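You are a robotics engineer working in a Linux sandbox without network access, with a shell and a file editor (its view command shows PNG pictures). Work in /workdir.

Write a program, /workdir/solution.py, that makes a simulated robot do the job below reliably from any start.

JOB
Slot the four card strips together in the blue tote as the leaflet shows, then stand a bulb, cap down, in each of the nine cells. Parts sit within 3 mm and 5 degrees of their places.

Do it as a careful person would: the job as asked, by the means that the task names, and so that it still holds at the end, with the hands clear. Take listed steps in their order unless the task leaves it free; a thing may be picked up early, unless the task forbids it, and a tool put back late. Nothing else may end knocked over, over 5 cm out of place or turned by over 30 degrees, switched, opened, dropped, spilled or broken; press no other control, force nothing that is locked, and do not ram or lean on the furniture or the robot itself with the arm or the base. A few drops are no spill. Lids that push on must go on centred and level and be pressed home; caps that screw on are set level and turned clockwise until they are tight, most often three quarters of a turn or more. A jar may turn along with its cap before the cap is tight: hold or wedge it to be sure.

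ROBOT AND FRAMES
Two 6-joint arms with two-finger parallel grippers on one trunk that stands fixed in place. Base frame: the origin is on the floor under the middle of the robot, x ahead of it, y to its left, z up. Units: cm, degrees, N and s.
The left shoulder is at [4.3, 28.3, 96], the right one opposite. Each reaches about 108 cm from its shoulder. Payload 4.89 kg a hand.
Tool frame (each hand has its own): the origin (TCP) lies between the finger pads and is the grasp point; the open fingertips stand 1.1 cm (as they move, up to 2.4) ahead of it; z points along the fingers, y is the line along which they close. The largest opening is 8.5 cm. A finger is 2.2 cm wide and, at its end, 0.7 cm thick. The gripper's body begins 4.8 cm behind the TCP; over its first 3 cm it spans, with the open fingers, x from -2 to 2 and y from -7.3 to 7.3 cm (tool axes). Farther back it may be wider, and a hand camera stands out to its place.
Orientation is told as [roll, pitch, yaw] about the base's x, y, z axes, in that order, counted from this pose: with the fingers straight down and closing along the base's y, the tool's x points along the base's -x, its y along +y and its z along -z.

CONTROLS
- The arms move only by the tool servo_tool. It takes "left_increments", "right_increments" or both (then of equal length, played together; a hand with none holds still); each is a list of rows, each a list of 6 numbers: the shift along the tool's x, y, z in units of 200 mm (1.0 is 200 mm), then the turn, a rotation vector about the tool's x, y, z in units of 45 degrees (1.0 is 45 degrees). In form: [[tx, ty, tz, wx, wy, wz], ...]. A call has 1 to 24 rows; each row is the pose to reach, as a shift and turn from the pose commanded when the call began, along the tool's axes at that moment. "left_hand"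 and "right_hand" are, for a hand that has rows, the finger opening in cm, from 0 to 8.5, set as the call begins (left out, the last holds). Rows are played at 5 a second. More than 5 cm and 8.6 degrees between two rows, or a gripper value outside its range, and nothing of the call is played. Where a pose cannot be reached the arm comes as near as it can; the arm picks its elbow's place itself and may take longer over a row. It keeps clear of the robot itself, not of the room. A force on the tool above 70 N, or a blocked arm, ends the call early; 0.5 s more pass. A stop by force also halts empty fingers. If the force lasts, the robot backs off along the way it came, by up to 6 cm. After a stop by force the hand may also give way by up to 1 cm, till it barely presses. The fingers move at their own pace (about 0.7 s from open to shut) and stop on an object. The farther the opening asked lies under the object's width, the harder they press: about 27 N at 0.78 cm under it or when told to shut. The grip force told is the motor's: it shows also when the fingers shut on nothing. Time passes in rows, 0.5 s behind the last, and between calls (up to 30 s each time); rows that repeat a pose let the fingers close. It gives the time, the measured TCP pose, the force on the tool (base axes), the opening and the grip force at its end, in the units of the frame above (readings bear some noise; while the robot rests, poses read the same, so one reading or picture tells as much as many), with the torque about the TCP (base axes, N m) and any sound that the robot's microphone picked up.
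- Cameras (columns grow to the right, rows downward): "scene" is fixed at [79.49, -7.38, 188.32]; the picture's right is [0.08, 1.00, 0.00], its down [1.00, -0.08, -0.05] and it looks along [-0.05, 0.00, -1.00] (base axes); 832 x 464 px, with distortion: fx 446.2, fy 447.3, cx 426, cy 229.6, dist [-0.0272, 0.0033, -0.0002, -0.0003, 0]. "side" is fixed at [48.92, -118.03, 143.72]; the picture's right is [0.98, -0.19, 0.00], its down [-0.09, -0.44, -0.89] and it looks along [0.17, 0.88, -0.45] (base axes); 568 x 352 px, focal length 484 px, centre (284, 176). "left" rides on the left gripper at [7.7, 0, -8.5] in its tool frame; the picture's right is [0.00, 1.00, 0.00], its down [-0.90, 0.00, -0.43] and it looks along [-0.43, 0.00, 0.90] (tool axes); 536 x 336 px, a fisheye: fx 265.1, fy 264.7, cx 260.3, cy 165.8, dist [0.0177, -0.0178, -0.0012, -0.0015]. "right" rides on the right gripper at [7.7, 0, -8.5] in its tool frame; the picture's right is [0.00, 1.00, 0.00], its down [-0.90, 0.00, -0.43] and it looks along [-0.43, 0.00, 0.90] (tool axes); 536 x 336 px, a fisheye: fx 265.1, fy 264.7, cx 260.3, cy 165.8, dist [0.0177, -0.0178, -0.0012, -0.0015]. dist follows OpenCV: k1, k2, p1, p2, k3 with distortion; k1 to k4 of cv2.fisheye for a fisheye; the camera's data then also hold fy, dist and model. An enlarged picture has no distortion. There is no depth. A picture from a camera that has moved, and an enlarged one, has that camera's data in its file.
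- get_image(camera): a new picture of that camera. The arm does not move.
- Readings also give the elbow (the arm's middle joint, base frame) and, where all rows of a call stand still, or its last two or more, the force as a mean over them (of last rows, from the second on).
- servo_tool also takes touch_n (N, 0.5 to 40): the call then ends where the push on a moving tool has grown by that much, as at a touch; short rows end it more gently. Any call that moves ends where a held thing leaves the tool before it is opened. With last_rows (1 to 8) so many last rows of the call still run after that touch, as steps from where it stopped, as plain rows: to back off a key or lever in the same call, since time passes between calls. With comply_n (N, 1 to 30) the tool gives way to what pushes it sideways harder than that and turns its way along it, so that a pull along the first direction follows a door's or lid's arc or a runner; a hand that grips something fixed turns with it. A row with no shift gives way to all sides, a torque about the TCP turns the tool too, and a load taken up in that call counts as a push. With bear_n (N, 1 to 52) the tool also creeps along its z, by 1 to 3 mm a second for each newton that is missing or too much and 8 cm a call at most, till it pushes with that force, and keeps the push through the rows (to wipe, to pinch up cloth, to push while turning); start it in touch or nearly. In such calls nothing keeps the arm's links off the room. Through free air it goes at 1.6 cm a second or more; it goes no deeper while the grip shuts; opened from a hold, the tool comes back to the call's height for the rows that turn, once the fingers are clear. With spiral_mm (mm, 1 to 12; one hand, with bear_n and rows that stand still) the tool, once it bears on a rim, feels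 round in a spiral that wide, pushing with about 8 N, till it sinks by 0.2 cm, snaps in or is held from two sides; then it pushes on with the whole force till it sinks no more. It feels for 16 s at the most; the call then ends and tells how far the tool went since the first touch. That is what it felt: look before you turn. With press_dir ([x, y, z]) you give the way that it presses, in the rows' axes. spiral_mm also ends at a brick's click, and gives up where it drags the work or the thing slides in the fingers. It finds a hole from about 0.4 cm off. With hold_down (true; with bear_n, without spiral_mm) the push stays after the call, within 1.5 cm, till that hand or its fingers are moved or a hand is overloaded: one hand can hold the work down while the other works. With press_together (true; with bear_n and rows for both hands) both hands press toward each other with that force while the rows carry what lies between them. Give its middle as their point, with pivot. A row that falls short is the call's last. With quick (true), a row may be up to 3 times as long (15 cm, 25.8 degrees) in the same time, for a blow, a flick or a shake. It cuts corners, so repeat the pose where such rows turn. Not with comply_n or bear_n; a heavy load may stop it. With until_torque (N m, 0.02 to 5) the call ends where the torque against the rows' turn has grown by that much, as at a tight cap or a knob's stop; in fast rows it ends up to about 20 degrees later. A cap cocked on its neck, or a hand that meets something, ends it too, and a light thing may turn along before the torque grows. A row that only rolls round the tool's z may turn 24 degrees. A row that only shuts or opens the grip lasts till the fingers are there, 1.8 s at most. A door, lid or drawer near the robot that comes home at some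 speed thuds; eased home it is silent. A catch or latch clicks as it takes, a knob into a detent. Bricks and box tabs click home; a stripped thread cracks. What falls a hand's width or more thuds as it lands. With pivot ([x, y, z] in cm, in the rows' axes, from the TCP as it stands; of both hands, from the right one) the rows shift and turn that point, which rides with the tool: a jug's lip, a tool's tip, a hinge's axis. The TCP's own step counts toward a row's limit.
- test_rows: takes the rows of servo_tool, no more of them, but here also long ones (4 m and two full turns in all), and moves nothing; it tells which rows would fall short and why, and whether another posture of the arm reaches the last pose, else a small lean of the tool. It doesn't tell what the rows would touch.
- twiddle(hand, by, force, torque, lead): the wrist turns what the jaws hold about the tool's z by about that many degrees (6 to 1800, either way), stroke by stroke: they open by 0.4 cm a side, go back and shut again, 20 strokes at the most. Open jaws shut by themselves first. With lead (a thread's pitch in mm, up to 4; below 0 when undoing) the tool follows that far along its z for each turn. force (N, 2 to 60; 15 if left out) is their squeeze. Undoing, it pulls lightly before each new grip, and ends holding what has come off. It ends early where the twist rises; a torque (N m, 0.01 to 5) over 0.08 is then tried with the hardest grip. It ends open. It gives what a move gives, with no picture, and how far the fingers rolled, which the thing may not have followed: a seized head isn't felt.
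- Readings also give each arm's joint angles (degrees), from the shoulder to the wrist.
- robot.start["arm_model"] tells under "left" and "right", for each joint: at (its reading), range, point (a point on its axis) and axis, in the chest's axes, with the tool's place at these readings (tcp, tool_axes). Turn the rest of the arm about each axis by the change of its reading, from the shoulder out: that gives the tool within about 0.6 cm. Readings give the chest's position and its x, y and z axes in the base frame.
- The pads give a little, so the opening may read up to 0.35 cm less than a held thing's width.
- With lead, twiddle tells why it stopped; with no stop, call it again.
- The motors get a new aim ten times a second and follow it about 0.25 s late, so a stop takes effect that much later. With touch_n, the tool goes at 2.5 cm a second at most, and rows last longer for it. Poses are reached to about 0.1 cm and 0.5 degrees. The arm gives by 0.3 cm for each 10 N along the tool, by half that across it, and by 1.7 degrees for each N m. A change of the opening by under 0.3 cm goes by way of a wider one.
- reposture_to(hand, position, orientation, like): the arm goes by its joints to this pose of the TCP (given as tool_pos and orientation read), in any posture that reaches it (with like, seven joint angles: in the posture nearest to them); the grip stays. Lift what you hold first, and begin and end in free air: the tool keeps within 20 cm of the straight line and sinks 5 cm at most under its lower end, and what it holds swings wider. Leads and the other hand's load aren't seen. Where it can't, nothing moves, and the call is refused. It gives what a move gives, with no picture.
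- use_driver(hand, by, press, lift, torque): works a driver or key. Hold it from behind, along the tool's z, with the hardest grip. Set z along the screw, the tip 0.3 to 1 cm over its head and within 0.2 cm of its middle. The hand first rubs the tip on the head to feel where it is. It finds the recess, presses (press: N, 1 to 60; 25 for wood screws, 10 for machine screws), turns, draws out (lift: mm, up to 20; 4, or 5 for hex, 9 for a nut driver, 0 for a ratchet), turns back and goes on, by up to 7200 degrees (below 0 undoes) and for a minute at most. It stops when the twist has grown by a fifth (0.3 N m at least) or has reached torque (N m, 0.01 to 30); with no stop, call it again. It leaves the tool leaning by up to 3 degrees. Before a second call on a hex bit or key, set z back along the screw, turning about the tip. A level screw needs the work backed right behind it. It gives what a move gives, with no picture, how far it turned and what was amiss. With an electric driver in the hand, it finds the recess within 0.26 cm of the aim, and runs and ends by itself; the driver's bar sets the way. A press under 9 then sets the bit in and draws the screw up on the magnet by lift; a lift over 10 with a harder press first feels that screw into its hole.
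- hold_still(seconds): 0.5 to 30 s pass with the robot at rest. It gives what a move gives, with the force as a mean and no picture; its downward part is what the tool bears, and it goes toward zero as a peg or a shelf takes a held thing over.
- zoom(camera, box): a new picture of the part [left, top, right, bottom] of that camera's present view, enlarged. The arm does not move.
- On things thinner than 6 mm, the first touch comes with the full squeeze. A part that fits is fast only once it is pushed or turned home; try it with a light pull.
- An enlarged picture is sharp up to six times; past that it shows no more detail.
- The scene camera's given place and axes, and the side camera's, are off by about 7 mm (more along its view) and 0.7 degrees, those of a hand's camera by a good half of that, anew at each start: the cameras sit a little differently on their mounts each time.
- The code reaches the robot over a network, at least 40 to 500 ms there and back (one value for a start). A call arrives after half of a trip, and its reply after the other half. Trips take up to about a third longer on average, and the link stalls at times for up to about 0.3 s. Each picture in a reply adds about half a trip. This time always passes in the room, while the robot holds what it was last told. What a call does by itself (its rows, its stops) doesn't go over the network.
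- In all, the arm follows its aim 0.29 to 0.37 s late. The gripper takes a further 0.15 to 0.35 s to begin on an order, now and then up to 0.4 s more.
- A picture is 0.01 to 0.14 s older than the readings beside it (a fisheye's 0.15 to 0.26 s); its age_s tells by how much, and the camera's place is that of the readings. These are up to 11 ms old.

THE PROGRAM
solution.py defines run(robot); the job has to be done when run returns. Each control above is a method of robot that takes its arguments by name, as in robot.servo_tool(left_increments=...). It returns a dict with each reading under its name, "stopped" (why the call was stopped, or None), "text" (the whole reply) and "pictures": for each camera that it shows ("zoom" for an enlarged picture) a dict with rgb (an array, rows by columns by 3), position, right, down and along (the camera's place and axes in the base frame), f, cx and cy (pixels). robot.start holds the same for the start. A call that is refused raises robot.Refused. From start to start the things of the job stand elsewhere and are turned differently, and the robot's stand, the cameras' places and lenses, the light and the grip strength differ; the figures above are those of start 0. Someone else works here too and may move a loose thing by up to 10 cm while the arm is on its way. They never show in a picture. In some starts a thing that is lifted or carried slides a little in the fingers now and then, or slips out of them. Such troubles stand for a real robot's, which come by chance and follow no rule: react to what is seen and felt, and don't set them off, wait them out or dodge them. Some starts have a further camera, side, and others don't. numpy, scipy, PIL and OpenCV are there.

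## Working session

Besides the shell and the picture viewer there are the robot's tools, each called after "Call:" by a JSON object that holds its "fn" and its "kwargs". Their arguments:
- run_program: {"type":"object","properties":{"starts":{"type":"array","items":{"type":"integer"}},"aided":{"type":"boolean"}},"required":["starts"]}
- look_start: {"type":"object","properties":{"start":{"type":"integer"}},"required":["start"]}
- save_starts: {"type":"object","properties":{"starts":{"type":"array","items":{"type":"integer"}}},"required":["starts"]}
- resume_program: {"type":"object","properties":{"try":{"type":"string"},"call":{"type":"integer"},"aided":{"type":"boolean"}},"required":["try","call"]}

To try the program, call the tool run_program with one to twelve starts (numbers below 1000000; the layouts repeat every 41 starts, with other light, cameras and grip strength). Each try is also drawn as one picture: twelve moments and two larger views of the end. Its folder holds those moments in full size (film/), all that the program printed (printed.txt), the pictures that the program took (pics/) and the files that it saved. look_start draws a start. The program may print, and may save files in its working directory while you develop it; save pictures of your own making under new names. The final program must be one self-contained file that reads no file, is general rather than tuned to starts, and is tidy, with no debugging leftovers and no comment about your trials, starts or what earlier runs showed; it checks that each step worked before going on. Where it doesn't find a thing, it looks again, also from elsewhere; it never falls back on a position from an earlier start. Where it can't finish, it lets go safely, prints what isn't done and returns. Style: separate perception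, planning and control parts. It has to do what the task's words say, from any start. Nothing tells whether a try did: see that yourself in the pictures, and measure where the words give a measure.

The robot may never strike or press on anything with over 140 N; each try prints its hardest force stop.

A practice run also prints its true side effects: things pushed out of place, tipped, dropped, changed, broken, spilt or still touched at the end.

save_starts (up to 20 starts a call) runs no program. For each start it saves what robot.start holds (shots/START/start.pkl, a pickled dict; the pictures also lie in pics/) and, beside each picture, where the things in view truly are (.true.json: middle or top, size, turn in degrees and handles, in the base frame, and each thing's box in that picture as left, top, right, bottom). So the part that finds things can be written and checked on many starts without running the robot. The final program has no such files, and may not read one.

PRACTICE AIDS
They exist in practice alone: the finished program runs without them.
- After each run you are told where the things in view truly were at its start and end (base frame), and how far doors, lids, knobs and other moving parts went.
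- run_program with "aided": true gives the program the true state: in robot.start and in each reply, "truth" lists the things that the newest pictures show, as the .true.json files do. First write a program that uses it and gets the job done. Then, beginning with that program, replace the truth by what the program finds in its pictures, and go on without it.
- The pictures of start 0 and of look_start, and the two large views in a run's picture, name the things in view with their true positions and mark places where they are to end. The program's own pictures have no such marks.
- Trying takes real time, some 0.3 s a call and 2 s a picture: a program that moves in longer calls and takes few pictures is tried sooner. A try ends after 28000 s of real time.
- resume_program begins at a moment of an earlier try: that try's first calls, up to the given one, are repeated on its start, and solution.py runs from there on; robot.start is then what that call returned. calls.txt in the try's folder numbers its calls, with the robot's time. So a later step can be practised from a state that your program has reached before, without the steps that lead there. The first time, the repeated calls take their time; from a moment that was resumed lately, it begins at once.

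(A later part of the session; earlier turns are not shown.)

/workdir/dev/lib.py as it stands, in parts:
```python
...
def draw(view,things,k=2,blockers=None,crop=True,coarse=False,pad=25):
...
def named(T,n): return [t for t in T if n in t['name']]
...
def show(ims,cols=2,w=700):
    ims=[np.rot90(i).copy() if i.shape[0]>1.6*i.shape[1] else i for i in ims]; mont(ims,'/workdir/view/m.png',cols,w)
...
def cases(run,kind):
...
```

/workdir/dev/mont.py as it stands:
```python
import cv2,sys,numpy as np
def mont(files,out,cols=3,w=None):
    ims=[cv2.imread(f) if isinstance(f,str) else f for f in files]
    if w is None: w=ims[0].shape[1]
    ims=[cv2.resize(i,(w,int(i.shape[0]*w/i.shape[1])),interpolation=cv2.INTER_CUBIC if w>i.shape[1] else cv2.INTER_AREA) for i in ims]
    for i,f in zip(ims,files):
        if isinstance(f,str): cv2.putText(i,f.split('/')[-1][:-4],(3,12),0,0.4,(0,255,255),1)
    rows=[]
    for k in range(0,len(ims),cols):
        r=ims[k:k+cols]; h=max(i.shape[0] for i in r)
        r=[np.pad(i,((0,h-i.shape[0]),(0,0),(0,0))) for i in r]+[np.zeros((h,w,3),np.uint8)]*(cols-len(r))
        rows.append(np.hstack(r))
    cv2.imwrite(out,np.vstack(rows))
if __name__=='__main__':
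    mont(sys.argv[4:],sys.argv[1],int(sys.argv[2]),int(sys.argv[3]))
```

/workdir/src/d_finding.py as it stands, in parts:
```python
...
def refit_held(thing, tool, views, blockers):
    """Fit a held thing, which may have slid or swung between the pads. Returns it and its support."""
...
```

Call:
{"fn": "run_program", "kwargs": {"starts": [2,3,6,15,26,34,38,13], "aided": true}}

```text
start 2: the program ran to its end; ended at 495 s after 199 calls; force stops 0; side effects: none; picture: runs/014_start2/film.png
truly, at the start (base frame, cm): divider tote middle [79.6, 4.8, 76.8], turned -14.0 degrees; white partition strip middle [83.4, 43.9, 78.1], turned -16.0 degrees; brown partition strip middle [81.9, 39.1, 78.1], turned -16.0 degrees; white partition strip middle [80.5, 34.3, 78.1], turned -16.0 degrees; brown partition strip middle [79.1, 29.5, 78.1], turned -16.0 degrees; pearl bulb middle [91.7, -47.2, 78.4], turned 9.0 degrees; pearl bulb middle [98.4, -19.2, 78.4], turned -56.0 degrees; pearl bulb middle [110.7, -27.1, 78.4], turned -86.0 degrees; pearl bulb middle [85.9, -15.7, 79.0], turned 90.0 degrees; pearl bulb middle [82.5, -25.5, 79.0], turned 58.0 degrees; pearl bulb middle [73.4, -44.9, 78.4], turned -22.0 degrees; pearl bulb middle [65.6, -31.0, 78.4], turned 60.0 degrees; pearl bulb middle [67.3, -20.2, 76.0], turned 96.0 degrees; pearl bulb middle [83.6, -44.1, 78.4], turned 45.0 degrees; bulb carrier middle [82.5, -25.5, 75.4], turned -90.0 degrees
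truly, at the end (base frame, cm): divider tote middle [79.8, 4.7, 76.8], turned -14.0 degrees; white partition strip middle [78.9, 1.1, 77.7], turned -14.0 degrees; brown partition strip middle [83.7, 3.7, 77.7], turned -104.0 degrees; white partition strip middle [80.7, 8.3, 77.7], turned -14.0 degrees; brown partition strip middle [79.1, 29.3, 78.1], turned -16.0 degrees; pearl bulb middle [91.7, -47.2, 78.4], turned 9.0 degrees; pearl bulb middle [98.4, -19.2, 78.4], turned -56.0 degrees; pearl bulb middle [110.7, -27.1, 78.4], turned -86.0 degrees; pearl bulb middle [85.9, -15.7, 79.0], turned 90.0 degrees; pearl bulb middle [82.5, -25.5, 79.0], turned 58.0 degrees; pearl bulb middle [73.4, -44.9, 78.4], turned -22.0 degrees; pearl bulb middle [65.6, -31.0, 78.4], turned 60.0 degrees; pearl bulb middle [67.3, -20.2, 76.0], turned 96.0 degrees; pearl bulb middle [83.6, -44.1, 78.4], turned 45.0 degrees; strip holder middle [81.2, 36.5, 75.3], turned -106.0 degrees; leaflet middle [113.2, 14.7, 87.3], turned -104.0 degrees
Setback: the thing to be taken is no longer in its place.
Setback: the thing to be taken is no longer in its place.
Setback: the thing to be taken is no longer in its place.
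Setback: the thing to be taken is no longer in its place.
Setback: the thing to be taken is no longer in its place.
STOP same setback three times
calls 199 t 495

start 3: the program ran to its end; ended at 685 s after 319 calls; force stops 0; side effects: none; picture: runs/014_start3/film.png
truly, at the start (base frame, cm): divider tote middle [73.3, 1.1, 76.8], turned 94.0 degrees; white partition strip middle [74.2, 34.7, 78.1], turned 14.0 degrees; brown partition strip middle [75.4, 29.8, 78.1], turned 14.0 degrees; white partition strip middle [76.6, 24.9, 78.1], turned 14.0 degrees; brown partition strip middle [77.8, 20.1, 78.1], turned 14.0 degrees; pearl bulb middle [90.8, -14.7, 78.4], turned -5.0 degrees; pearl bulb middle [78.2, -24.8, 79.0], turned 5.0 degrees; pearl bulb middle [86.6, -25.9, 79.0], turned 133.0 degrees; pearl bulb middle [93.0, -47.2, 78.4], turned 113.0 degrees; pearl bulb middle [95.0, 0.9, 78.4], turned -144.0 degrees; pearl bulb middle [99.7, -35.3, 78.4], turned -71.0 degrees; pearl bulb middle [67.1, -17.3, 78.4], turned 14.0 degrees; pearl bulb middle [66.7, -31.4, 78.4], turned 126.0 degrees; pearl bulb middle [72.2, -46.3, 76.0], turned 6.0 degrees; strip holder middle [76.0, 27.4, 75.3], turned -76.0 degrees; bulb carrier middle [82.5, -30.5, 75.4], turned -90.0 degrees
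truly, at the end (base frame, cm): divider tote middle [73.4, 1.1, 76.8], turned 94.0 degrees; white partition strip middle [77.1, 1.4, 77.7], turned -86.0 degrees; brown partition strip middle [73.6, -2.8, 77.7], turned 4.0 degrees; white partition strip middle [69.7, 0.9, 77.7], turned -86.0 degrees; brown partition strip middle [73.1, 5.2, 77.7], turned 4.0 degrees; pearl bulb middle [81.3, -6.2, 78.8], turned 37.0 degrees; pearl bulb middle [74.0, -6.9, 78.8], turned -29.0 degrees; pearl bulb middle [65.5, 8.5, 78.8], turned 99.0 degrees; pearl bulb middle [73.4, 1.2, 78.8], turned 155.0 degrees; pearl bulb middle [80.8, 1.7, 78.8], turned -102.0 degrees; pearl bulb middle [72.8, 9.0, 78.8], turned -65.0 degrees; pearl bulb middle [66.0, 0.7, 78.8], turned -49.0 degrees; pearl bulb middle [66.6, -7.3, 78.8], turned 158.0 degrees; pearl bulb middle [80.3, 9.6, 78.8], turned 93.0 degrees
Setback: the thing to be taken is no longer in its place.
Done: four strips and nine bulbs are in the tote.
calls 319 t 685

start 6: the program ran to its end; ended at 635 s after 296 calls; force stops 0; side effects: none; picture: runs/014_start6/film.png
truly, at the start (base frame, cm): divider tote middle [79.0, -4.6, 76.8], turned -7.0 degrees; white partition strip middle [87.9, 30.2, 78.1], turned -11.0 degrees; brown partition strip middle [87.0, 25.3, 78.1], turned -11.0 degrees; white partition strip middle [86.0, 20.4, 78.1], turned -11.0 degrees; brown partition strip middle [85.0, 15.4, 78.1], turned -11.0 degrees; pearl bulb middle [87.0, -28.7, 79.0], turned -35.0 degrees; pearl bulb middle [99.2, -36.0, 78.4], turned 107.0 degrees; pearl bulb middle [84.4, -52.3, 78.4], turned -64.0 degrees; pearl bulb middle [65.6, -27.5, 78.4], turned -5.0 degrees; pearl bulb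 middle [96.5, -53.8, 78.4], turned 131.0 degrees; pearl bulb middle [83.8, -38.5, 79.0], turned -82.0 degrees; pearl bulb middle [65.4, -34.7, 78.4], turned -89.0 degrees; pearl bulb middle [77.4, -30.7, 79.0], turned -59.0 degrees; pearl bulb middle [64.6, -44.8, 78.4], turned 13.0 degrees; strip holder middle [86.5, 22.8, 75.3], turned -101.0 degrees; bulb carrier middle [82.5, -35.5, 75.4], turned -90.0 degrees
truly, at the end (base frame, cm): divider tote middle [79.0, -4.5, 76.8], turned -7.0 degrees; white partition strip middle [78.5, -8.2, 77.7], turned -7.0 degrees; brown partition strip middle [82.9, -5.0, 77.7], turned -97.0 degrees; white partition strip middle [79.4, -0.9, 77.7], turned -7.0 degrees; brown partition strip middle [75.0, -4.1, 77.7], turned -97.0 degrees; pearl bulb middle [79.9, 2.8, 78.8], turned 31.0 degrees; pearl bulb middle [87.8, 1.8, 78.8], turned -168.0 degrees; pearl bulb middle [86.1, -12.9, 78.8], turned -123.0 degrees; pearl bulb middle [78.1, -11.9, 78.8], turned -15.0 degrees; pearl bulb middle [86.8, -5.5, 78.8], turned 153.0 degrees; pearl bulb middle [78.9, -4.4, 78.8], turned -87.0 degrees; pearl bulb middle [70.9, -3.6, 78.8], turned -53.0 degrees; pearl bulb middle [71.9, 3.8, 78.8], turned 58.0 degrees; pearl bulb middle [70.2, -10.9, 78.8], turned 134.0 degrees
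Done: four strips and nine bulbs are in the tote.
calls 296 t 635

start 15: the program ran to its end; ended at 869 s after 398 calls; force stops 0; side effects: none; picture: runs/014_start15/film.png
truly, at the start (base frame, cm): divider tote middle [67.2, 1.2, 76.8], turned -90.0 degrees; white partition strip middle [65.6, 36.1, 78.1], turned 9.0 degrees; brown partition strip middle [66.3, 31.1, 78.1], turned 9.0 degrees; white partition strip middle [67.1, 26.2, 78.1], turned 9.0 degrees; brown partition strip middle [67.9, 21.2, 78.1], turned 9.0 degrees; pearl bulb middle [90.8, -19.1, 78.4], turned 33.0 degrees; pearl bulb middle [84.0, -30.3, 76.0], turned -102.0 degrees; pearl bulb middle [90.9, -47.3, 78.4], turned 14.0 degrees; pearl bulb middle [68.4, -49.8, 78.4], turned -20.0 degrees; pearl bulb middle [88.6, -27.2, 78.4], turned 17.0 degrees; pearl bulb middle [71.0, -17.5, 78.4], turned -56.0 degrees; pearl bulb middle [70.0, -28.4, 79.0], turned -91.0 degrees; pearl bulb middle [51.5, -46.6, 78.4], turned 138.0 degrees; pearl bulb middle [64.2, -38.8, 79.0], turned -119.0 degrees; bulb carrier middle [67.5, -30.5, 75.4], turned -90.0 degrees; strip holder middle [66.7, 28.7, 75.3], turned -81.0 degrees
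truly, at the end (base frame, cm): divider tote middle [67.2, 1.1, 76.8], turned -90.0 degrees; white partition strip middle [70.9, 1.1, 77.7], turned -90.0 degrees; brown partition strip middle [67.2, -2.9, 77.7], turned 0.0 degrees; white partition strip middle [63.5, 1.1, 77.7], turned -90.0 degrees; brown partition strip middle [67.2, 5.1, 77.7], turned 0.0 degrees; pearl bulb middle [74.7, 9.0, 78.8], turned 40.0 degrees; pearl bulb middle [59.9, -6.9, 78.8], turned -70.0 degrees; pearl bulb middle [74.6, 1.0, 78.8], turned 151.0 degrees; pearl bulb middle [59.9, 9.1, 78.8], turned -27.0 degrees; pearl bulb middle [67.2, 9.1, 78.8], turned -82.0 degrees; pearl bulb middle [74.5, -6.9, 78.8], turned 16.0 degrees; pearl bulb middle [67.2, 1.0, 78.8], turned -129.0 degrees; pearl bulb middle [59.8, 1.2, 78.8], turned 0.0 degrees; pearl bulb middle [67.1, -7.0, 78.8], turned -81.0 degrees
Setback: the bulb does not go into its place.
Done: four strips and nine bulbs are in the tote.
calls 398 t 869

start 26: the program ran to its end; ended at 618 s after 189 calls; force stops 0; side effects: none; picture: runs/014_start26/film.png
truly, at the start (base frame, cm): divider tote middle [86.4, 15.7, 76.8], turned -83.0 degrees; white partition strip middle [84.6, 51.3, 78.1], turned 10.0 degrees; brown partition strip middle [85.5, 46.4, 78.1], turned 10.0 degrees; white partition strip middle [86.4, 41.5, 78.1], turned 10.0 degrees; brown partition strip middle [87.2, 36.6, 78.1], turned 10.0 degrees; pearl bulb middle [65.4, 0.1, 78.4], turned 91.0 degrees; pearl bulb middle [108.1, -17.2, 78.4], turned 146.0 degrees; pearl bulb middle [91.0, -23.9, 79.0], turned -15.0 degrees; pearl bulb middle [82.7, -8.0, 79.0], turned 22.0 degrees; pearl bulb middle [77.7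, -18.6, 79.0], turned -2.0 degrees; pearl bulb middle [104.7, -25.6, 78.4], turned -97.0 degrees; pearl bulb middle [68.1, 17.1, 78.4], turned -134.0 degrees; pearl bulb middle [66.2, -17.0, 78.4], turned -133.0 degrees; pearl bulb middle [71.8, -32.8, 76.0], turned -44.0 degrees; bulb carrier middle [82.9, -16.0, 75.4], turned -89.0 degrees; strip holder middle [85.9, 44.0, 75.3], turned -80.0 degrees
truly, at the end (base frame, cm): divider tote middle [86.4, 15.7, 76.8], turned -83.0 degrees; white partition strip middle [90.1, 16.2, 77.7], turned -83.0 degrees; brown partition strip middle [87.2, -45.1, 74.1], turned 140.0 degrees; white partition strip middle [82.7, 15.2, 77.7], turned -83.0 degrees; brown partition strip middle [87.3, 36.3, 78.1], turned 10.0 degrees; pearl bulb middle [65.4, 0.1, 78.4], turned 91.0 degrees; pearl bulb middle [108.1, -17.2, 78.4], turned 146.0 degrees; pearl bulb middle [91.0, -23.9, 79.0], turned -15.0 degrees; pearl bulb middle [82.7, -8.0, 79.0], turned 22.0 degrees; pearl bulb middle [77.7, -18.6, 79.0], turned -2.0 degrees; pearl bulb middle [104.7, -25.6, 78.4], turned -97.0 degrees; pearl bulb middle [68.1, 17.1, 78.4], turned -134.0 degrees; pearl bulb middle [66.2, -17.0, 78.4], turned -133.0 degrees; pearl bulb middle [71.8, -32.8, 76.0], turned -44.0 degrees; bulb carrier middle [82.9, -16.0, 75.4], turned -89.0 degrees; leaflet middle [111.9, 12.7, 87.3], turned -89.0 degrees
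Setback: there is no way to put the held thing.
Setback: there is no way to put the held thing.
Setback: no brown strip can be taken.
Setback: no brown strip can be taken.
Setback: no brown strip can be taken.
STOP same setback three times
calls 189 t 618

start 34: the program ran to its end; ended at 829 s after 356 calls; force stops 0; side effects: none; picture: runs/014_start34/film.png
truly, at the start (base frame, cm): divider tote middle [80.9, -2.8, 76.8], turned -173.0 degrees; white partition strip middle [85.0, 33.9, 78.1], turned 8.0 degrees; brown partition strip middle [85.8, 28.9, 78.1], turned 8.0 degrees; white partition strip middle [86.5, 24.0, 78.1], turned 8.0 degrees; brown partition strip middle [87.2, 19.0, 78.1], turned 8.0 degrees; pearl bulb middle [93.1, -20.8, 78.4], turned -30.0 degrees; pearl bulb middle [66.7, -49.8, 78.4], turned 134.0 degrees; pearl bulb middle [84.9, -20.2, 76.0], turned -175.0 degrees; pearl bulb middle [101.7, -45.7, 78.4], turned 98.0 degrees; pearl bulb middle [95.4, -56.5, 78.4], turned -178.0 degrees; pearl bulb middle [98.9, -33.3, 76.0], turned 84.0 degrees; pearl bulb middle [76.5, -20.5, 78.4], turned -86.0 degrees; pearl bulb middle [85.5, -50.7, 78.4], turned -68.0 degrees; pearl bulb middle [94.7, -50.0, 78.4], turned -2.0 degrees; strip holder middle [86.1, 26.5, 75.3], turned -82.0 degrees; bulb carrier middle [82.5, -35.5, 75.4], turned -90.0 degrees
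truly, at the end (base frame, cm): divider tote middle [80.9, -2.7, 76.8], turned -173.0 degrees; white partition strip middle [81.2, -6.4, 77.7], turned 7.0 degrees; brown partition strip middle [84.9, -2.3, 77.7], turned -83.0 degrees; white partition strip middle [80.4, 0.9, 77.7], turned 7.0 degrees; brown partition strip middle [76.9, -3.2, 77.7], turned -83.0 degrees; pearl bulb middle [89.6, -9.1, 78.8], turned 8.0 degrees; pearl bulb middle [72.2, 3.8, 78.8], turned -168.0 degrees; pearl bulb middle [73.9, -11.0, 78.8], turned 176.0 degrees; pearl bulb middle [88.0, 5.6, 78.8], turned 167.0 degrees; pearl bulb middle [88.7, -1.7, 78.8], turned -39.0 degrees; pearl bulb middle [72.9, -3.5, 78.8], turned 27.0 degrees; pearl bulb middle [81.7, -10.0, 78.8], turned -36.0 degrees; pearl bulb middle [80.8, -2.7, 78.8], turned 67.0 degrees; pearl bulb middle [80.1, 4.6, 78.8], turned 48.0 degrees
Setback: the thing to be taken is no longer in its place.
Done: four strips and nine bulbs are in the tote.
calls 356 t 829

start 38: the program ran to its end; ended at 903 s after 380 calls; force stops 0; side effects: none; picture: runs/014_start38/film.png
truly, at the start (base frame, cm): divider tote middle [81.4, 9.9, 76.8], turned -100.0 degrees; white partition strip middle [79.5, 44.4, 78.1], turned 21.0 degrees; brown partition strip middle [81.3, 39.7, 78.1], turned 21.0 degrees; white partition strip middle [83.1, 35.1, 78.1], turned 21.0 degrees; brown partition strip middle [84.8, 30.4, 78.1], turned 21.0 degrees; pearl bulb middle [93.8, -13.4, 78.4], turned -112.0 degrees; pearl bulb middle [74.3, -27.7, 79.0], turned 0.0 degrees; pearl bulb middle [60.9, -22.2, 78.4], turned -143.0 degrees; pearl bulb middle [60.3, 10.5, 78.4], turned 64.0 degrees; pearl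 bulb middle [61.4, -3.5, 78.4], turned 119.0 degrees; pearl bulb middle [67.7, -39.4, 78.4], turned -122.0 degrees; pearl bulb middle [78.8, -6.8, 76.0], turned -43.0 degrees; pearl bulb middle [96.3, -22.4, 78.4], turned -113.0 degrees; pearl bulb middle [97.7, -32.6, 78.4], turned -166.0 degrees; bulb carrier middle [77.5, -20.5, 75.4], turned -90.0 degrees
truly, at the end (base frame, cm): divider tote middle [81.4, 10.0, 76.8], turned -100.0 degrees; white partition strip middle [85.1, 9.4, 77.7], turned 80.0 degrees; brown partition strip middle [80.7, 6.1, 77.7], turned -10.0 degrees; white partition strip middle [77.8, 10.6, 77.7], turned 80.0 degrees; brown partition strip middle [82.1, 14.0, 77.7], turned -10.0 degrees; pearl bulb middle [90.1, 16.7, 78.8], turned -134.0 degrees; pearl bulb middle [87.4, 0.8, 78.8], turned 144.0 degrees; pearl bulb middle [81.4, 10.1, 78.8], turned -85.0 degrees; pearl bulb middle [88.7, 8.8, 78.8], turned 131.0 degrees; pearl bulb middle [75.4, 19.1, 78.8], turned 107.0 degrees; pearl bulb middle [74.2, 11.4, 78.8], turned -78.0 degrees; pearl bulb middle [72.7, 3.4, 78.8], turned -117.0 degrees; pearl bulb middle [80.0, 2.1, 78.8], turned -125.0 degrees; pearl bulb middle [82.7, 17.9, 78.8], turned -67.0 degrees
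Setback: the fingers did not get hold.
Done: four strips and nine bulbs are in the tote.
calls 380 t 903

start 13: the program ran to its end; ended at 647 s after 296 calls; force stops 0; side effects: none; picture: runs/014_start13/film.png
truly, at the start (base frame, cm): divider tote middle [69.2, 8.4, 76.8], turned -1.0 degrees; white partition strip middle [65.6, 39.5, 78.1], turned 9.0 degrees; brown partition strip middle [66.5, 34.6, 78.1], turned 9.0 degrees; white partition strip middle [67.3, 29.7, 78.1], turned 9.0 degrees; brown partition strip middle [68.1, 24.7, 78.1], turned 9.0 degrees; pearl bulb middle [94.8, -28.2, 78.4], turned -71.0 degrees; pearl bulb middle [55.7, -22.0, 78.4], turned -90.0 degrees; pearl bulb middle [78.8, -9.1, 78.4], turned -22.0 degrees; pearl bulb middle [87.6, 9.1, 78.4], turned -142.0 degrees; pearl bulb middle [72.2, -29.6, 79.0], turned 170.0 degrees; pearl bulb middle [68.4, -44.9, 78.4], turned -142.0 degrees; pearl bulb middle [56.8, -10.9, 78.4], turned 140.0 degrees; pearl bulb middle [63.3, -30.3, 79.0], turned -72.0 degrees; pearl bulb middle [56.1, -31.3, 78.4], turned 101.0 degrees; strip holder middle [66.9, 32.1, 75.3], turned -81.0 degrees; bulb carrier middle [72.5, -25.5, 75.4], turned -90.0 degrees
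truly, at the end (base frame, cm): divider tote middle [69.3, 8.3, 76.8], turned -1.0 degrees; white partition strip middle [69.2, 4.6, 77.7], turned -1.0 degrees; brown partition strip middle [73.2, 8.2, 77.7], turned -91.0 degrees; white partition strip middle [69.3, 12.0, 77.7], turned -1.0 degrees; brown partition strip middle [65.3, 8.3, 77.7], turned -91.0 degrees; pearl bulb middle [77.3, 8.2, 78.8], turned -50.0 degrees; pearl bulb middle [61.4, 8.4, 78.8], turned -23.0 degrees; pearl bulb middle [69.4, 15.6, 78.8], turned 100.0 degrees; pearl bulb middle [77.4, 15.6, 78.8], turned -146.0 degrees; pearl bulb middle [77.2, 0.9, 78.8], turned -149.0 degrees; pearl bulb middle [69.2, 8.4, 78.8], turned 166.0 degrees; pearl bulb middle [61.5, 15.8, 78.8], turned -64.0 degrees; pearl bulb middle [69.1, 0.9, 78.8], turned -120.0 degrees; pearl bulb middle [61.3, 1.1, 78.8], turned -152.0 degrees
Done: four strips and nine bulbs are in the tote.
calls 296 t 647
```

```bash
cd /workdir/dev; for s in 2 3 34; do echo == $s; grep -B4 "SETBACK" ../runs/014_start$s/log.txt | grep -E "TAKE|fit still|there" | cut -c1-170| head -12; done; echo == 26; grep -v "follow\|    Bulb\|fit loc" ../runs/014_start26/log.txt | sed -n '/PUT strip .*white.*white/,$p' | cut -c1-170 | head -40
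```

```text
== 2
 76  175.3 TAKE left brown [81.92 38.92 78.13] yaw -16.2 tilt 0.2 err [ 0.02 -0.08  0.03] true yaw -16.0 tilt 0 [0.   0.   2.38] tool tilt 0 lean 0 open 3.0
 79  180.6    fit still_there Strip 1.00 [-0.    0.05  0.   -0.02 -0.    0.13]
 79  180.6   there False brown [81.92 38.92 78.13] yaw -16.2 tilt 0.2 err [ 0.02 -0.08  0.03] true yaw -16.0 tilt 0
101  234.2 TAKE left brown [81.87 38.91 78.04] yaw -16.0 tilt 0.0 err [-0.03 -0.09 -0.06] true yaw -16.0 tilt 0 [0.   0.   2.38] tool tilt 0 lean 0 open 3.0
104  249.1    fit still_there Strip 0.93 [-0.    0.08  0.   -0.03 -0.   -0.1 ]
104  249.1   there False brown [81.87 38.91 78.04] yaw -16.0 tilt 0.0 err [-0.03 -0.09 -0.06] true yaw -16.0 tilt 0
147  354.7 TAKE left brown [79.14 29.33 78.14] yaw -16.1 tilt 0.1 err [0.04 0.03 0.04] true yaw -16.0 tilt 0 [0.   0.   2.38] tool tilt 0 lean 0 open 3.0
150  360.5    fit still_there Strip 0.98 [-0.   -0.07  0.    0.03 -0.    0.16]
150  360.5   there False brown [79.14 29.33 78.14] yaw -16.1 tilt 0.1 err [0.04 0.03 0.04] true yaw -16.0 tilt 0
172  414.6 TAKE left brown [79.09 29.18 78.04] yaw -16.0 tilt 0.1 err [-0.01 -0.12 -0.06] true yaw -16.0 tilt 0 [0.   0.   2.38] tool tilt 0 lean 0 open 3.0
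175  429.1    fit still_there Strip 1.00 [-0.    0.09  0.   -0.03 -0.    0.03]
175  429.1   there False brown [79.09 29.18 78.04] yaw -16.0 tilt 0.1 err [-0.01 -0.12 -0.06] true yaw -16.0 tilt 0
== 3
115  262.5 TAKE right Bulb [ 72.22 -48.04  76.5 ] yaw 0.2 tilt 76.8 err [0.01 0.17 0.05] true yaw 6.0 tilt 79 [0.   0.43 1.17] tool tilt 57 lean 20 open 6.5
118  270.1    fit still_there Globe 0.15 [ 0.14  0.99  0.04  0.    0.   -0.  ]
118  270.1   there False Bulb [ 72.22 -48.04  76.5 ] yaw 0.2 tilt 76.8 err [0.11 6.47 0.05] true yaw 8.0 tilt 79
== 34
 72  180.7 TAKE left brown [85.7  28.86 78.07] yaw 8.5 tilt 0.1 err [-0.1   0.16 -0.03] true yaw 8.0 tilt 0 [-0.13  0.    2.36] tool tilt 10 lean 10 open 3.0
 75  186.2    fit still_there Strip 1.00 [-0.   -0.25 -0.01  0.09 -0.   -0.06]
 75  186.2   there False brown [85.7  28.86 78.07] yaw 8.5 tilt 0.1 err [-0.1   0.16 -0.03] true yaw 8.0 tilt 0
== 26
 74  199.8 PUT strip [('white', -1), ('white', 1)]
 74  199.8 TAKE left brown [85.47 46.35 78.05] yaw 10.6 tilt 0.2 err [-0.03  0.15 -0.05] true yaw 10.0 tilt 0 [0.   0.   2.38] tool tilt 0 lean 0 open 3.0
 78  211.5    fit still_there Strip 1.00 [-0.   -0.21  0.    0.08 -0.    0.11]
 78  211.5   there True brown [85.5  46.14 78.05] yaw 10.7 tilt 0.1 err [ 0.   -0.06 -0.05] true yaw 10.0 tilt 0
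 81  218.3   seized 0.28
 86  230.4   held 0.47 [-0.94 -0.01 -0.2  -0.03 38.45 -0.33] brown [86.07 11.5  86.11] yaw 6.9 tilt 43.6 err [-0.73 -0.1   2.81] true yaw 7.0 tilt 5
 86  230.4    fit check_load Tote 0.75 [-0.02  0.06  0.   -0.   -0.   -0.04]
 86  230.4   check Tote ('brown', -1) off [-0.88 -0.09 -0.22 -0.18 38.58 -0.49] tray moved [-0.06 -0.03  0.  ]
 86  230.4 SETBACK in put_strip there is no way to put the held thing
 92  249.6 SURVEY grooves [('white', -1), ('white', 1)] cells 0 bulbs 9 strips 1
 92  249.6      Tote [86.31 15.59 74.  ] yaw 97.5 tilt 0.0 err [-0.09 -0.11 -0.  ] true yaw -83.0 tilt 0 
 92  249.6      Carrier [ 82.83 -16.13  74.  ] yaw 1.0 tilt 0.0 err [-0.07 -0.13 -0.  ] true yaw -89.0 tilt 0 
 92  249.6      Holder [85.94 43.91 74.  ] yaw 10.7 tilt 0.0  
 92  249.6      brown [87.29 36.49 78.04] yaw 10.6 tilt 0.0 err [-0.01  0.19 -0.06] true yaw 10.0 tilt 0 
 93  252.1   hand over left (array([72.,  0., 93.]), 'tilts 30 24', array([7.19, 0.  , 2.35]))
 98  267.1   held 0.80 [  2.72   0.    -0.83  -0.03 -21.54   0.38] brown [73.5  -2.68 89.11] yaw -59.7 tilt 12.8 err [ 0.2  -0.38  0.61] true yaw -60.0 tilt 30
 98  267.1   hand over left (array([72.,  0., 93.]), 'tilts 15 18', array([7.19, 0.  , 2.35]))
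103  279.8   held 0.82 [ 0.43  0.01 -0.7  -0.19 -0.83  0.05] brown [72.91 -2.06 87.74] yaw -74.3 tilt 3.9 err [ 0.21 -0.96 -0.16] true yaw -75.0 tilt 15
106  287.1   seized 0.29
108  290.5 HANDED
114  306.4   held 0.46 [  -0.27   -0.07   -2.03 -177.04   -2.29  -27.24] brown [86.22 19.74 84.16] yaw -171.0 tilt 167.4 err [-0.58  0.04 -2.24] true yaw -172.0 tilt 11
114  306.4    fit check_load Tote 0.89 [ 0.02 -0.07 -0.   -0.    0.   -0.02]
114  306.4   check Tote ('brown', 1) off [  -0.28   -0.11   -2.12 -176.92   -2.54  -27.32] tray moved [ 0.06  0.03 -0.  ]
114  306.4 SETBACK in put_strip there is no way to put the held thing
121  328.1 SURVEY grooves [('white', -1), ('white', 1)] cells 0 bulbs 9 strips 1
121  328.1      Tote [86.42 15.64 74.  ] yaw 97.6 tilt 0.0 err [ 0.02 -0.06 -0.  ] true yaw -83.0 tilt 0 
121  328.1      Carrier [ 82.83 -16.13  74.  ] yaw 1.0 tilt 0.0  
121  328.1      Holder [85.94 43.91 74.  ] yaw 10.7 tilt 0.0 err [-0.06  0.21 -0.  ] true yaw -80.0 tilt 0 
121  328.1      brown [87.29 36.49 78.04] yaw 10.6 tilt 0.0 err [-0.01  0.19 -0.06] true yaw 10.0 tilt 0 
121  328.1 SET DOWN
133  361.6    fit is_home Strip 0.20 [ 0.04  0.01 -0.15 -0.02  0.18  0.06]
133  361.6    fit is_home Strip 0.25 [ 0.12 -0.04 -0.82  0.09 -0.33  0.06]
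141  381.6    fit still_there Holder 0.72 [-0.01 -0.   -0.   -0.   -0.    0.01]
141  381.6   there True Holder [85.93 43.9  74.  ] yaw 10.7 tilt 0.0 err [-0.07  0.2  -0.  ] true yaw -80.0 tilt 0
141  381.6   stray brown [85.93 43.9  74.  ] [135, 137, 139, 141, 129] brown [87.51 35.42 78.15] yaw 10.7 tilt 13.2 err [ 0.21 -0.88  0.05] true yaw 10.0 tilt 0
141  381.6    slow find_stray_strip 16.0
148  418.6    slow find_bulbs 8.9
148  418.6 SURVEY grooves [('white', -1), ('white', 1)] cells 0 bulbs 9 strips 2
148  418.6      Tote [86.42 15.68 74.  ] yaw 97.6 tilt 0.0 err [ 0.02 -0.02 -0.  ] true yaw -83.0 tilt 0 
148  418.6      Carrier [ 82.79 -16.11  74.  ] yaw 1.0 tilt 0.0 err [-0.11 -0.11 -0.  ] true yaw -89.0 tilt 0 
```

```bash
cd /workdir/dev; cat t_held.py; python3 - <<'E'
from lib import *
C=cases('014_start26','held'); ims=[]
for i,t,tool,V,B,T in C[2:]:
    r,s=refit_held(t,tool,V,B); print(i,s,[v.cam for v in V],named(T,'brown')[:1])
    ims+=[draw(v,[r],2,B,crop=False) for v in V]
show(ims[:8],2,800)
E
```

```text
from lib import *
def true_err(t,T):
    if isinstance(t,Strip): c=place(t.pose); T=named(T,t.colour)
    else: c=place(t.pose)-1.97*t.pose[:3,2]; T=named(T,'pearl')
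    if not T: return ''
    b=min(T,key=lambda b:np.linalg.norm(c-b['centre'])); return f"err {(c-b['centre'])@t.pose[:3,:3]} tilt {angle(t.pose[:3,2],Z):.1f}/{b['tilt']}"
if __name__=='__main__':
  want=list(map(int,sys.argv[2:])); ims=[]
  for i,t,tool,V,B,T in cases(sys.argv[1],'held'):
    if want and i not in want: continue
    r,sup=refit_held(t,tool,V,B); print(i,type(t).__name__,'%.2f'%sup,untwist(inverse(t.pose)@r.pose),true_err(r,T))
    if want: ims+=[draw(v,[r],int(os.environ.get('K',4)),B,pad=12) for v in V]
  if want: show(ims,int(os.environ.get("C",2)),int(os.environ.get("W",700)))
86 0.47183098591549294 ['left', 'right'] [{'name': 'brown partition strip', 'centre': [86.8, 11.6, 83.3], 'size': [22.0, 0.3, 6.6], 'yaw': 7.0, 'tilt': 5, 'foot_top_z': [79.1, 87.6]}]
98 0.8014184397163121 ['left', 'right'] [{'name': 'brown partition strip', 'centre': [73.3, -2.3, 88.5], 'size': [22.0, 0.3, 6.6], 'yaw': -60.0, 'tilt': 30, 'foot_top_z': [80.1, 96.8]}]
103 0.8223684210526315 ['left', 'right'] [{'name': 'brown partition strip', 'centre': [72.7, -1.1, 87.9], 'size': [22.0, 0.3, 6.6], 'yaw': -75.0, 'tilt': 15, 'foot_top_z': [82.0, 93.9]}]
114 0.46078431372549017 ['right', 'left'] [{'name': 'brown partition strip', 'centre': [86.8, 19.7, 86.4], 'size': [22.0, 0.3, 6.6], 'yaw': -172.0, 'tilt': 11, 'foot_top_z': [81.0, 91.8]}]
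```

View /workdir/view/m.png

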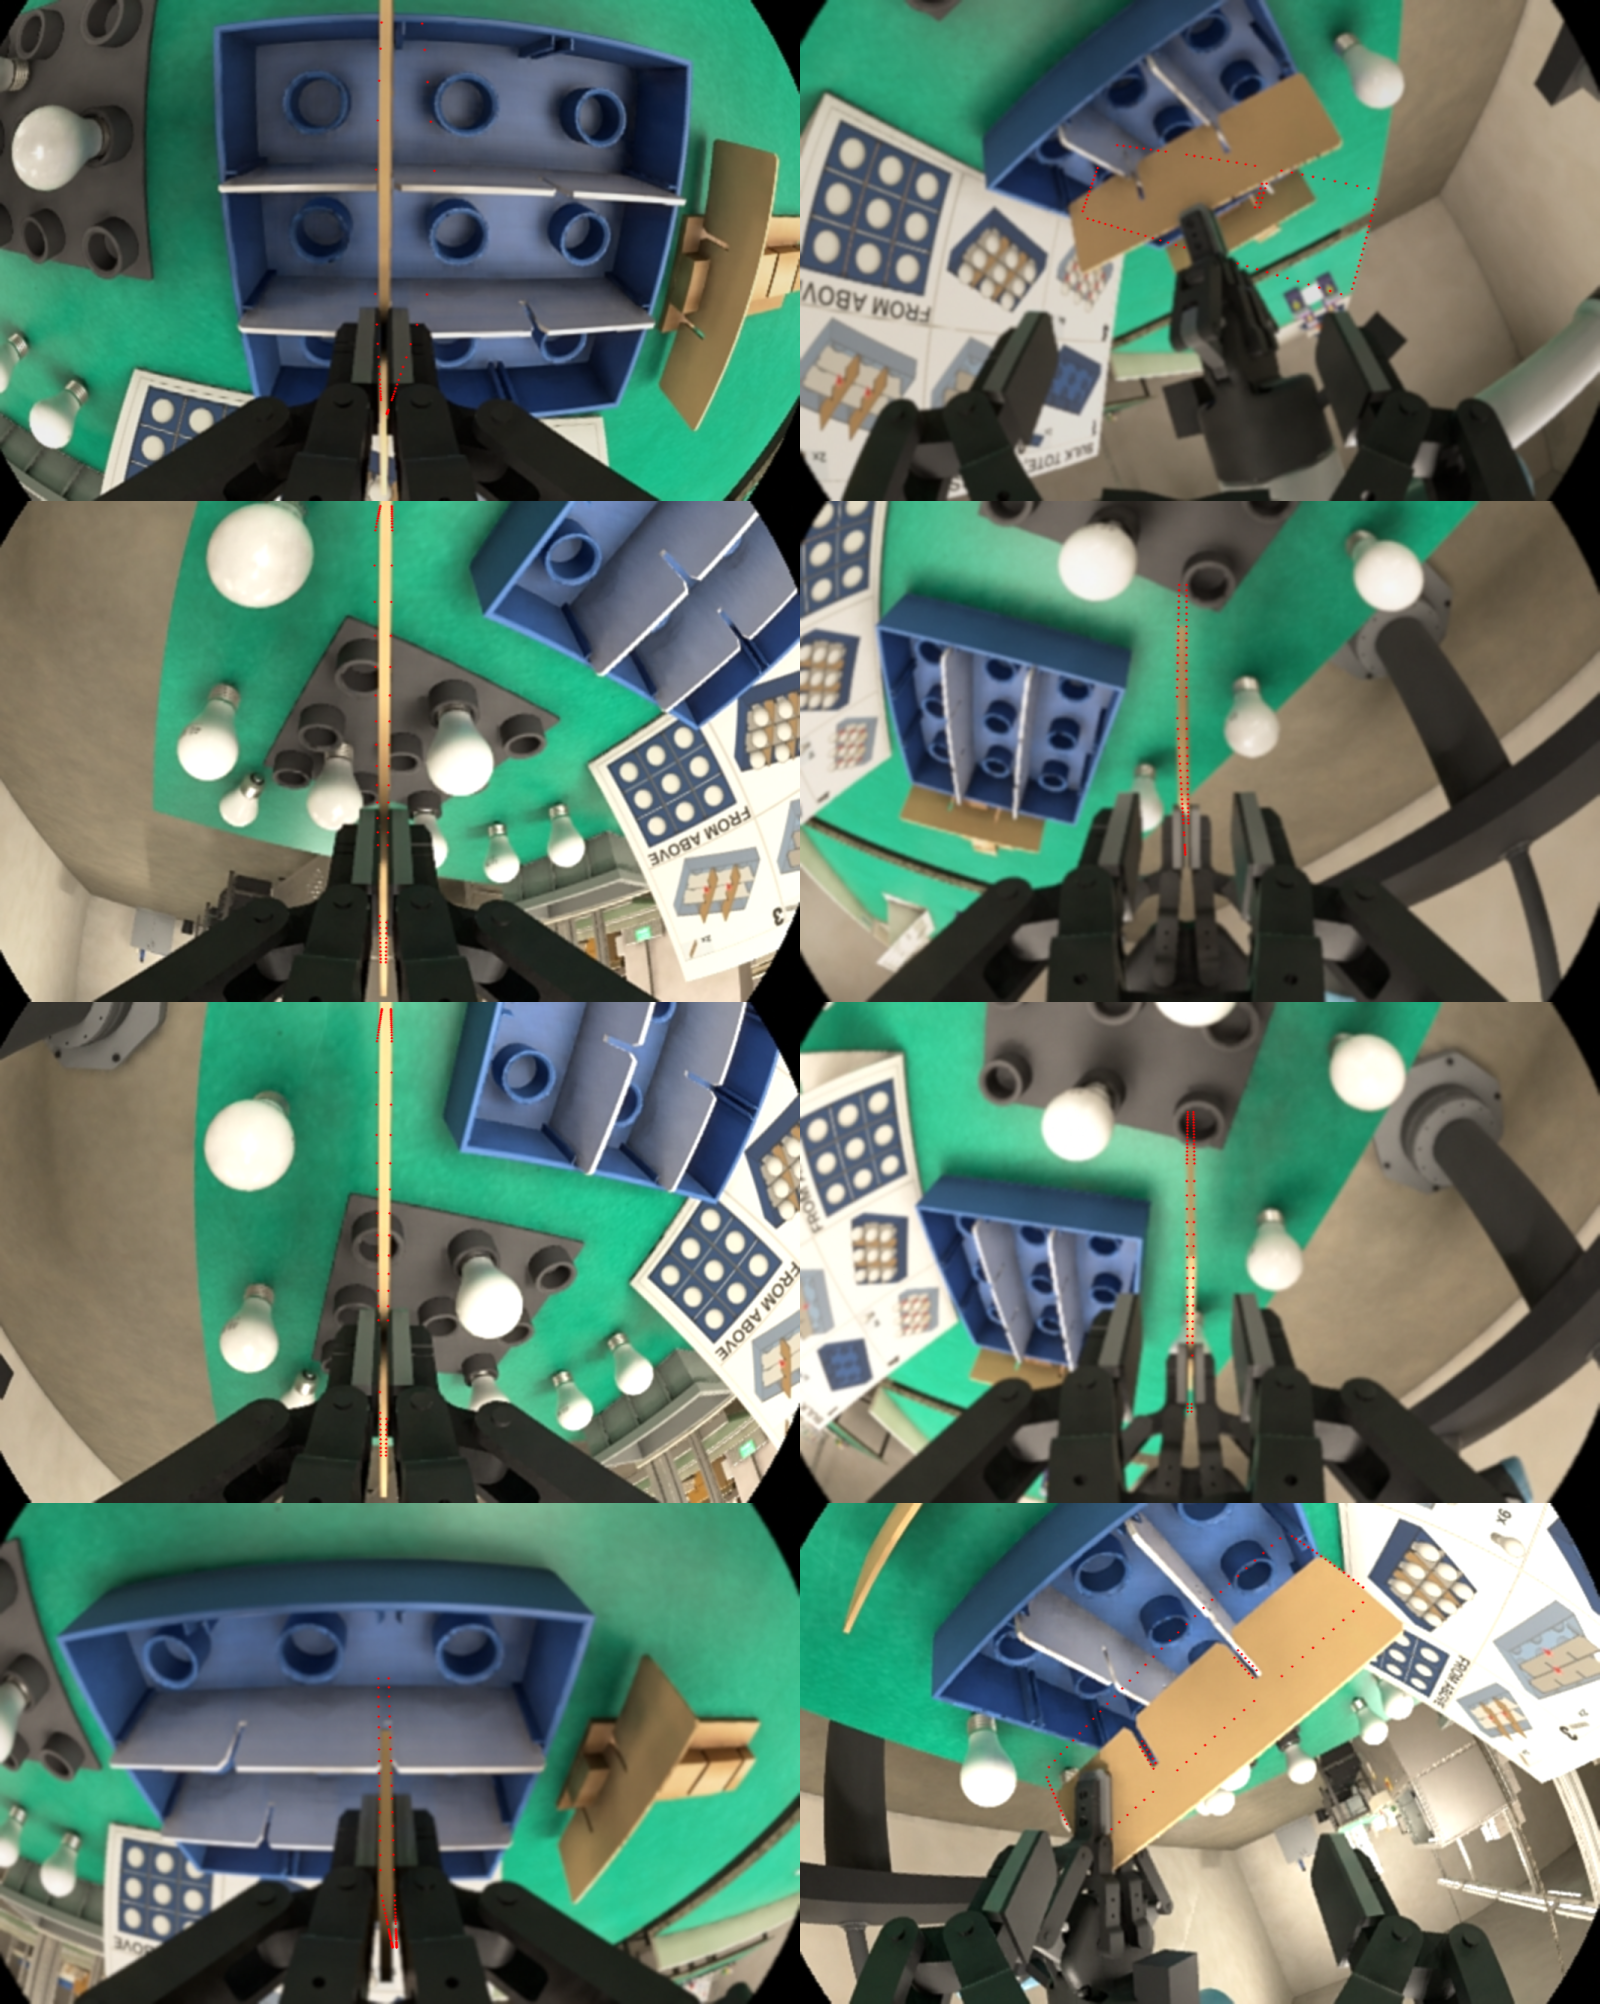

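```bash
cd /workdir/dev; grep -B34 "SETBACK" ../runs/014_start15/log.txt | grep -v "fit \|there T" | cut -c1-160 | head -24;  echo; grep -B7 -A32 "SETBACK" ../runs/014_start38/log.txt | grep -v "fit \|  Bulb .*tilt 0.\|Tote\|Carrier" | cut -c1-190
```

```text
204  446.9   check Tote (0, 0) off [ 0.01  0.05 -0.05  0.58  1.21  0.01] tray moved [ 0.03 -0.03  0.  ]
206  454.3    follow right free left [-0.01 -0.09  0.04] F [-0.2 -0.2  0. ]
207  456.4    follow right touched left [ 0.04 -0.03 -2.36] F [-0.8  1.   0.4]
209  459.9    follow right touched left [ 0.06 -0.04 -2.39] F [ 0.2 -0.3  0.9]
211  463.5    follow right touched left [-0.15  0.02 -2.39] F [-0.1  0.   0.8]
213  467.0    follow right touched left [ 0.11  0.01 -2.36] F [1.1 0.7 1. ]
215  470.6    follow right touched left [ 0.07  0.05 -2.37] F [-0.7  0.   1.5]
219  474.7   held 0.81 [ 0.01 -0.03  0.01 -0.3  -2.51 -0.  ] Bulb [67.21  1.27 89.83] yaw -142.6 tilt 2.6 err [-0.37 -0.08 -0.04] true yaw -134.0 tilt 5
219  474.7   check Tote (0, 0) off [-0.11 -0.03  0.08 -0.22 -2.6  -0.23] tray moved [-0.03  0.02  0.  ]
221  480.5    follow right free left [ 0.01 -0.02 -0.02] F [ 0.6  0.5 -0.4]
222  482.7    follow right touched left [-0.04 -0.07 -2.37] F [0.6 0.1 0.7]
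224  486.3    follow right touched left [-0.01  0.02 -2.38] F [ 0.1 -0.6  0.7]
226  489.9    follow right touched left [-0.02  0.04 -2.35] F [0.7 0.1 1.3]
228  493.4    follow right touched left [ 0.03  0.03 -2.34] F [ 0.5  1.  -0.1]
230  497.0    follow right touched left [-0.02 -0.09 -2.38] F [ 0.4 -0.2  1.3]
234  501.1   held 0.82 [-0.01 -0.01 -0.   -0.08 -1.81  0.  ] Bulb [67.06  1.15 89.7 ] yaw -142.7 tilt 1.8 err [-0.39  0.01  0.03] true yaw -134.0 tilt 5
234  501.1   check Tote (0, 0) off [ 0.06 -0.02 -0.05 -0.01 -1.82 -0.25] tray moved [-0.02 -0.01  0.  ]
236  506.7    follow right free left [-0.04  0.06  0.03] F [0.1 0.1 0.6]
237  508.9    follow right touched left [-0.05  0.06 -2.38] F [-0.4 -1.1  0.4]
239  512.5    follow right touched left [ 0.1   0.01 -2.37] F [0.6 0.4 0.5]
241  516.0    follow right touched left [-0.01 -0.04 -2.37] F [ 0.8 -0.7  1.5]
243  519.5    follow right touched left [ 0.04 -0.03 -2.36] F [-0.3 -0.6 -0.2]
245  523.1    follow right touched left [ 0.    0.04 -2.37] F [-0.2  0.8  0.6]
249  527.2   held 0.86 [-0.01 -0.01 -0.01 -0.2  -0.85  0.  ] Bulb [67.06  1.22 89.75] yaw -142.2 tilt 0.9 err [-0.37  0.   -0.02] true yaw -134.0 tilt 5

106  250.5    follow left free left [-0.05  0.   -0.27] F [-0.3  1.4  6.5]
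111  256.9 PUT strip [('brown', -1), ('brown', 1), ('white', -1), ('white', 1)]
111  256.9 TAKE right Bulb [ 96.35 -22.57  80.35] yaw 0.0 tilt 0.0 err [ 0.05 -0.17 -0.02] true yaw -113.0 tilt 0 [-0.62 -0.11  1.08] tool tilt 30 lean 30 open 6.5
114  263.3   there True Bulb [ 96.35 -22.52  80.4 ] yaw 0.0 tilt 0.0 err [ 0.05 -0.12  0.03] true yaw -113.0 tilt 0
116  268.1    follow right free left [ 0.05  0.   -0.03] F [0.  0.6 0.6]
118  270.9 SETBACK in seize the fingers did not get hold
137  313.8    slow find_bulbs 10.1
137  313.8 SURVEY grooves [('brown', -1), ('brown', 1), ('white', -1), ('white', 1)] cells 0 bulbs 9 strips 0
137  313.8      Holder [82.2  37.37 74.  ] yaw 21.0 tilt 0.0  
137  313.8      Bulb [107.11 -22.48  76.35] yaw 83.5 tilt 79.9 err [-0.02 -0.06 -0.  ] true yaw -107.0 tilt 78 unsure
137  313.8      Bulb [77.11 -6.11 76.39] yaw -113.1 tilt 79.0 err [ 0.09 -0.06  0.02] true yaw -43.0 tilt 79 unsure
137  313.8 TAKE right Bulb [ 93.87 -13.48  80.35] yaw 0.0 tilt 0.0 err [ 0.07 -0.08 -0.02] true yaw -112.0 tilt 0 [-0.4  -0.48  1.08] tool tilt 30 lean 30 open 6.5
140  332.5   there True Bulb [ 93.92 -13.45  80.38] yaw 0.0 tilt 0.0 err [ 0.12 -0.05  0.01] true yaw -112.0 tilt 0
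142  337.4    follow right free left [ 0.02 -0.01 -0.01] F [ 0.2  0.8 -1. ]
143  338.8   seized 4.83
148  349.2   held 0.80 [ 0.08 -0.08  0.02  0.91  0.59  0.  ] Bulb [90.29 16.55 89.71] yaw 28.1 tilt 1.1 err [ 0.06 -0.13  0.04] true yaw -134.0 tilt 1
150  354.4    follow right free left [-0.04  0.01 -0.04] F [ 0.5  0.7 -0.3]
151  358.2    follow right touched left [-0.01 -0.01 -0.64] F [0.6 0.6 0.4]
155  363.3   there True Bulb [90.1  16.59 80.76] yaw 28.1 tilt 0.0 err [ 0.   -0.11 -0.01] true yaw -134.0 tilt 0
155  363.3 PUT bulb 1
155  363.3 TAKE right Bulb [ 97.67 -32.79  80.35] yaw 0.0 tilt 0.0 err [-0.03 -0.19 -0.02] true yaw -166.0 tilt 0 [-0.15  0.4   1.17] tool tilt 20 lean 20 open 6.5
158  371.1   there True Bulb [ 97.68 -32.83  80.34] yaw 0.0 tilt 0.0 err [-0.02 -0.23 -0.03] true yaw -166.0 tilt 0
```

```bash
cd /workdir/dev; grep -E "Tote \[|SURVEY" ../runs/014_start15/log.txt | cut -c1-140|head -4; grep -B12 " 204 \|^204" ../runs/014_start15/log.txt | cut -c1-170 | grep -E "TAKE|there|held|seized"; K=5 C=2 W=700 python3 t_held.py 014_start15 204 249
```

```text
 32   86.9 SURVEY grooves [] cells 0 bulbs 9 strips 4
 32   86.9      Tote [67.08  1.27 74.  ] yaw 89.7 tilt 0.0 err [-0.12  0.07 -0.  ] true yaw -90.0 tilt 0 
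267  563.4 SURVEY grooves [('brown', -1), ('brown', 1), ('white', -1), ('white', 1)] cells 4 bulbs 4 strips 0
267  563.4      Tote [67.13  1.14 74.  ] yaw 89.7 tilt 0.0 err [-0.07  0.04  0.  ] true yaw -90.0 tilt 0 
189  418.1    fit still_there Globe 0.98 [ 0.03  0.02 -0.04  0.   -0.   -0.  ]
189  418.1   there True Bulb [74.47 -6.88 80.71] yaw -38.5 tilt 0.0 err [-0.03  0.02 -0.06] true yaw 16.0 tilt 0
189  418.1 TAKE right Bulb [ 69.98 -28.26  80.95] yaw 0.0 tilt 0.0 err [-0.02  0.14 -0.02] true yaw -91.0 tilt 0 [0.   0.   1.25] tool tilt 0 lean 0 open 6.5
192  423.1    fit still_there Globe 1.00 [-0.08 -0.07 -0.05  0.   -0.   -0.  ]
192  423.1   there True Bulb [ 69.9  -28.33  80.9 ] yaw 0.0 tilt 0.0 err [-0.1   0.07 -0.07] true yaw -91.0 tilt 0
195  429.4   seized 4.85
201  444.3   held 0.84 [ 0.09 -0.04  0.06 -0.41 -7.97 -0.  ] Bulb [67.12  1.04 89.71] yaw -137.6 tilt 8.2 err [-0.4  -0.04 -0.04] true yaw -129.0 tilt 0
204  446.9   held 0.76 [ 0.01  0.03 -0.01  0.79  1.27  0.  ] Bulb [67.19  1.11 89.7 ] yaw -142.4 tilt 1.3 err [-0.36 -0.08 -0.07] true yaw -134.0 tilt 8
204 Bulb 0.76 [ 0.01  0.03 -0.01  0.79  1.27  0.  ] err [ 0.34 -0.16 -0.06] tilt 1.3/8
249 Bulb 0.86 [-0.01 -0.01 -0.01 -0.2  -0.85  0.  ] err [ 0.29 -0.23 -0.03] tilt 0.9/5
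```

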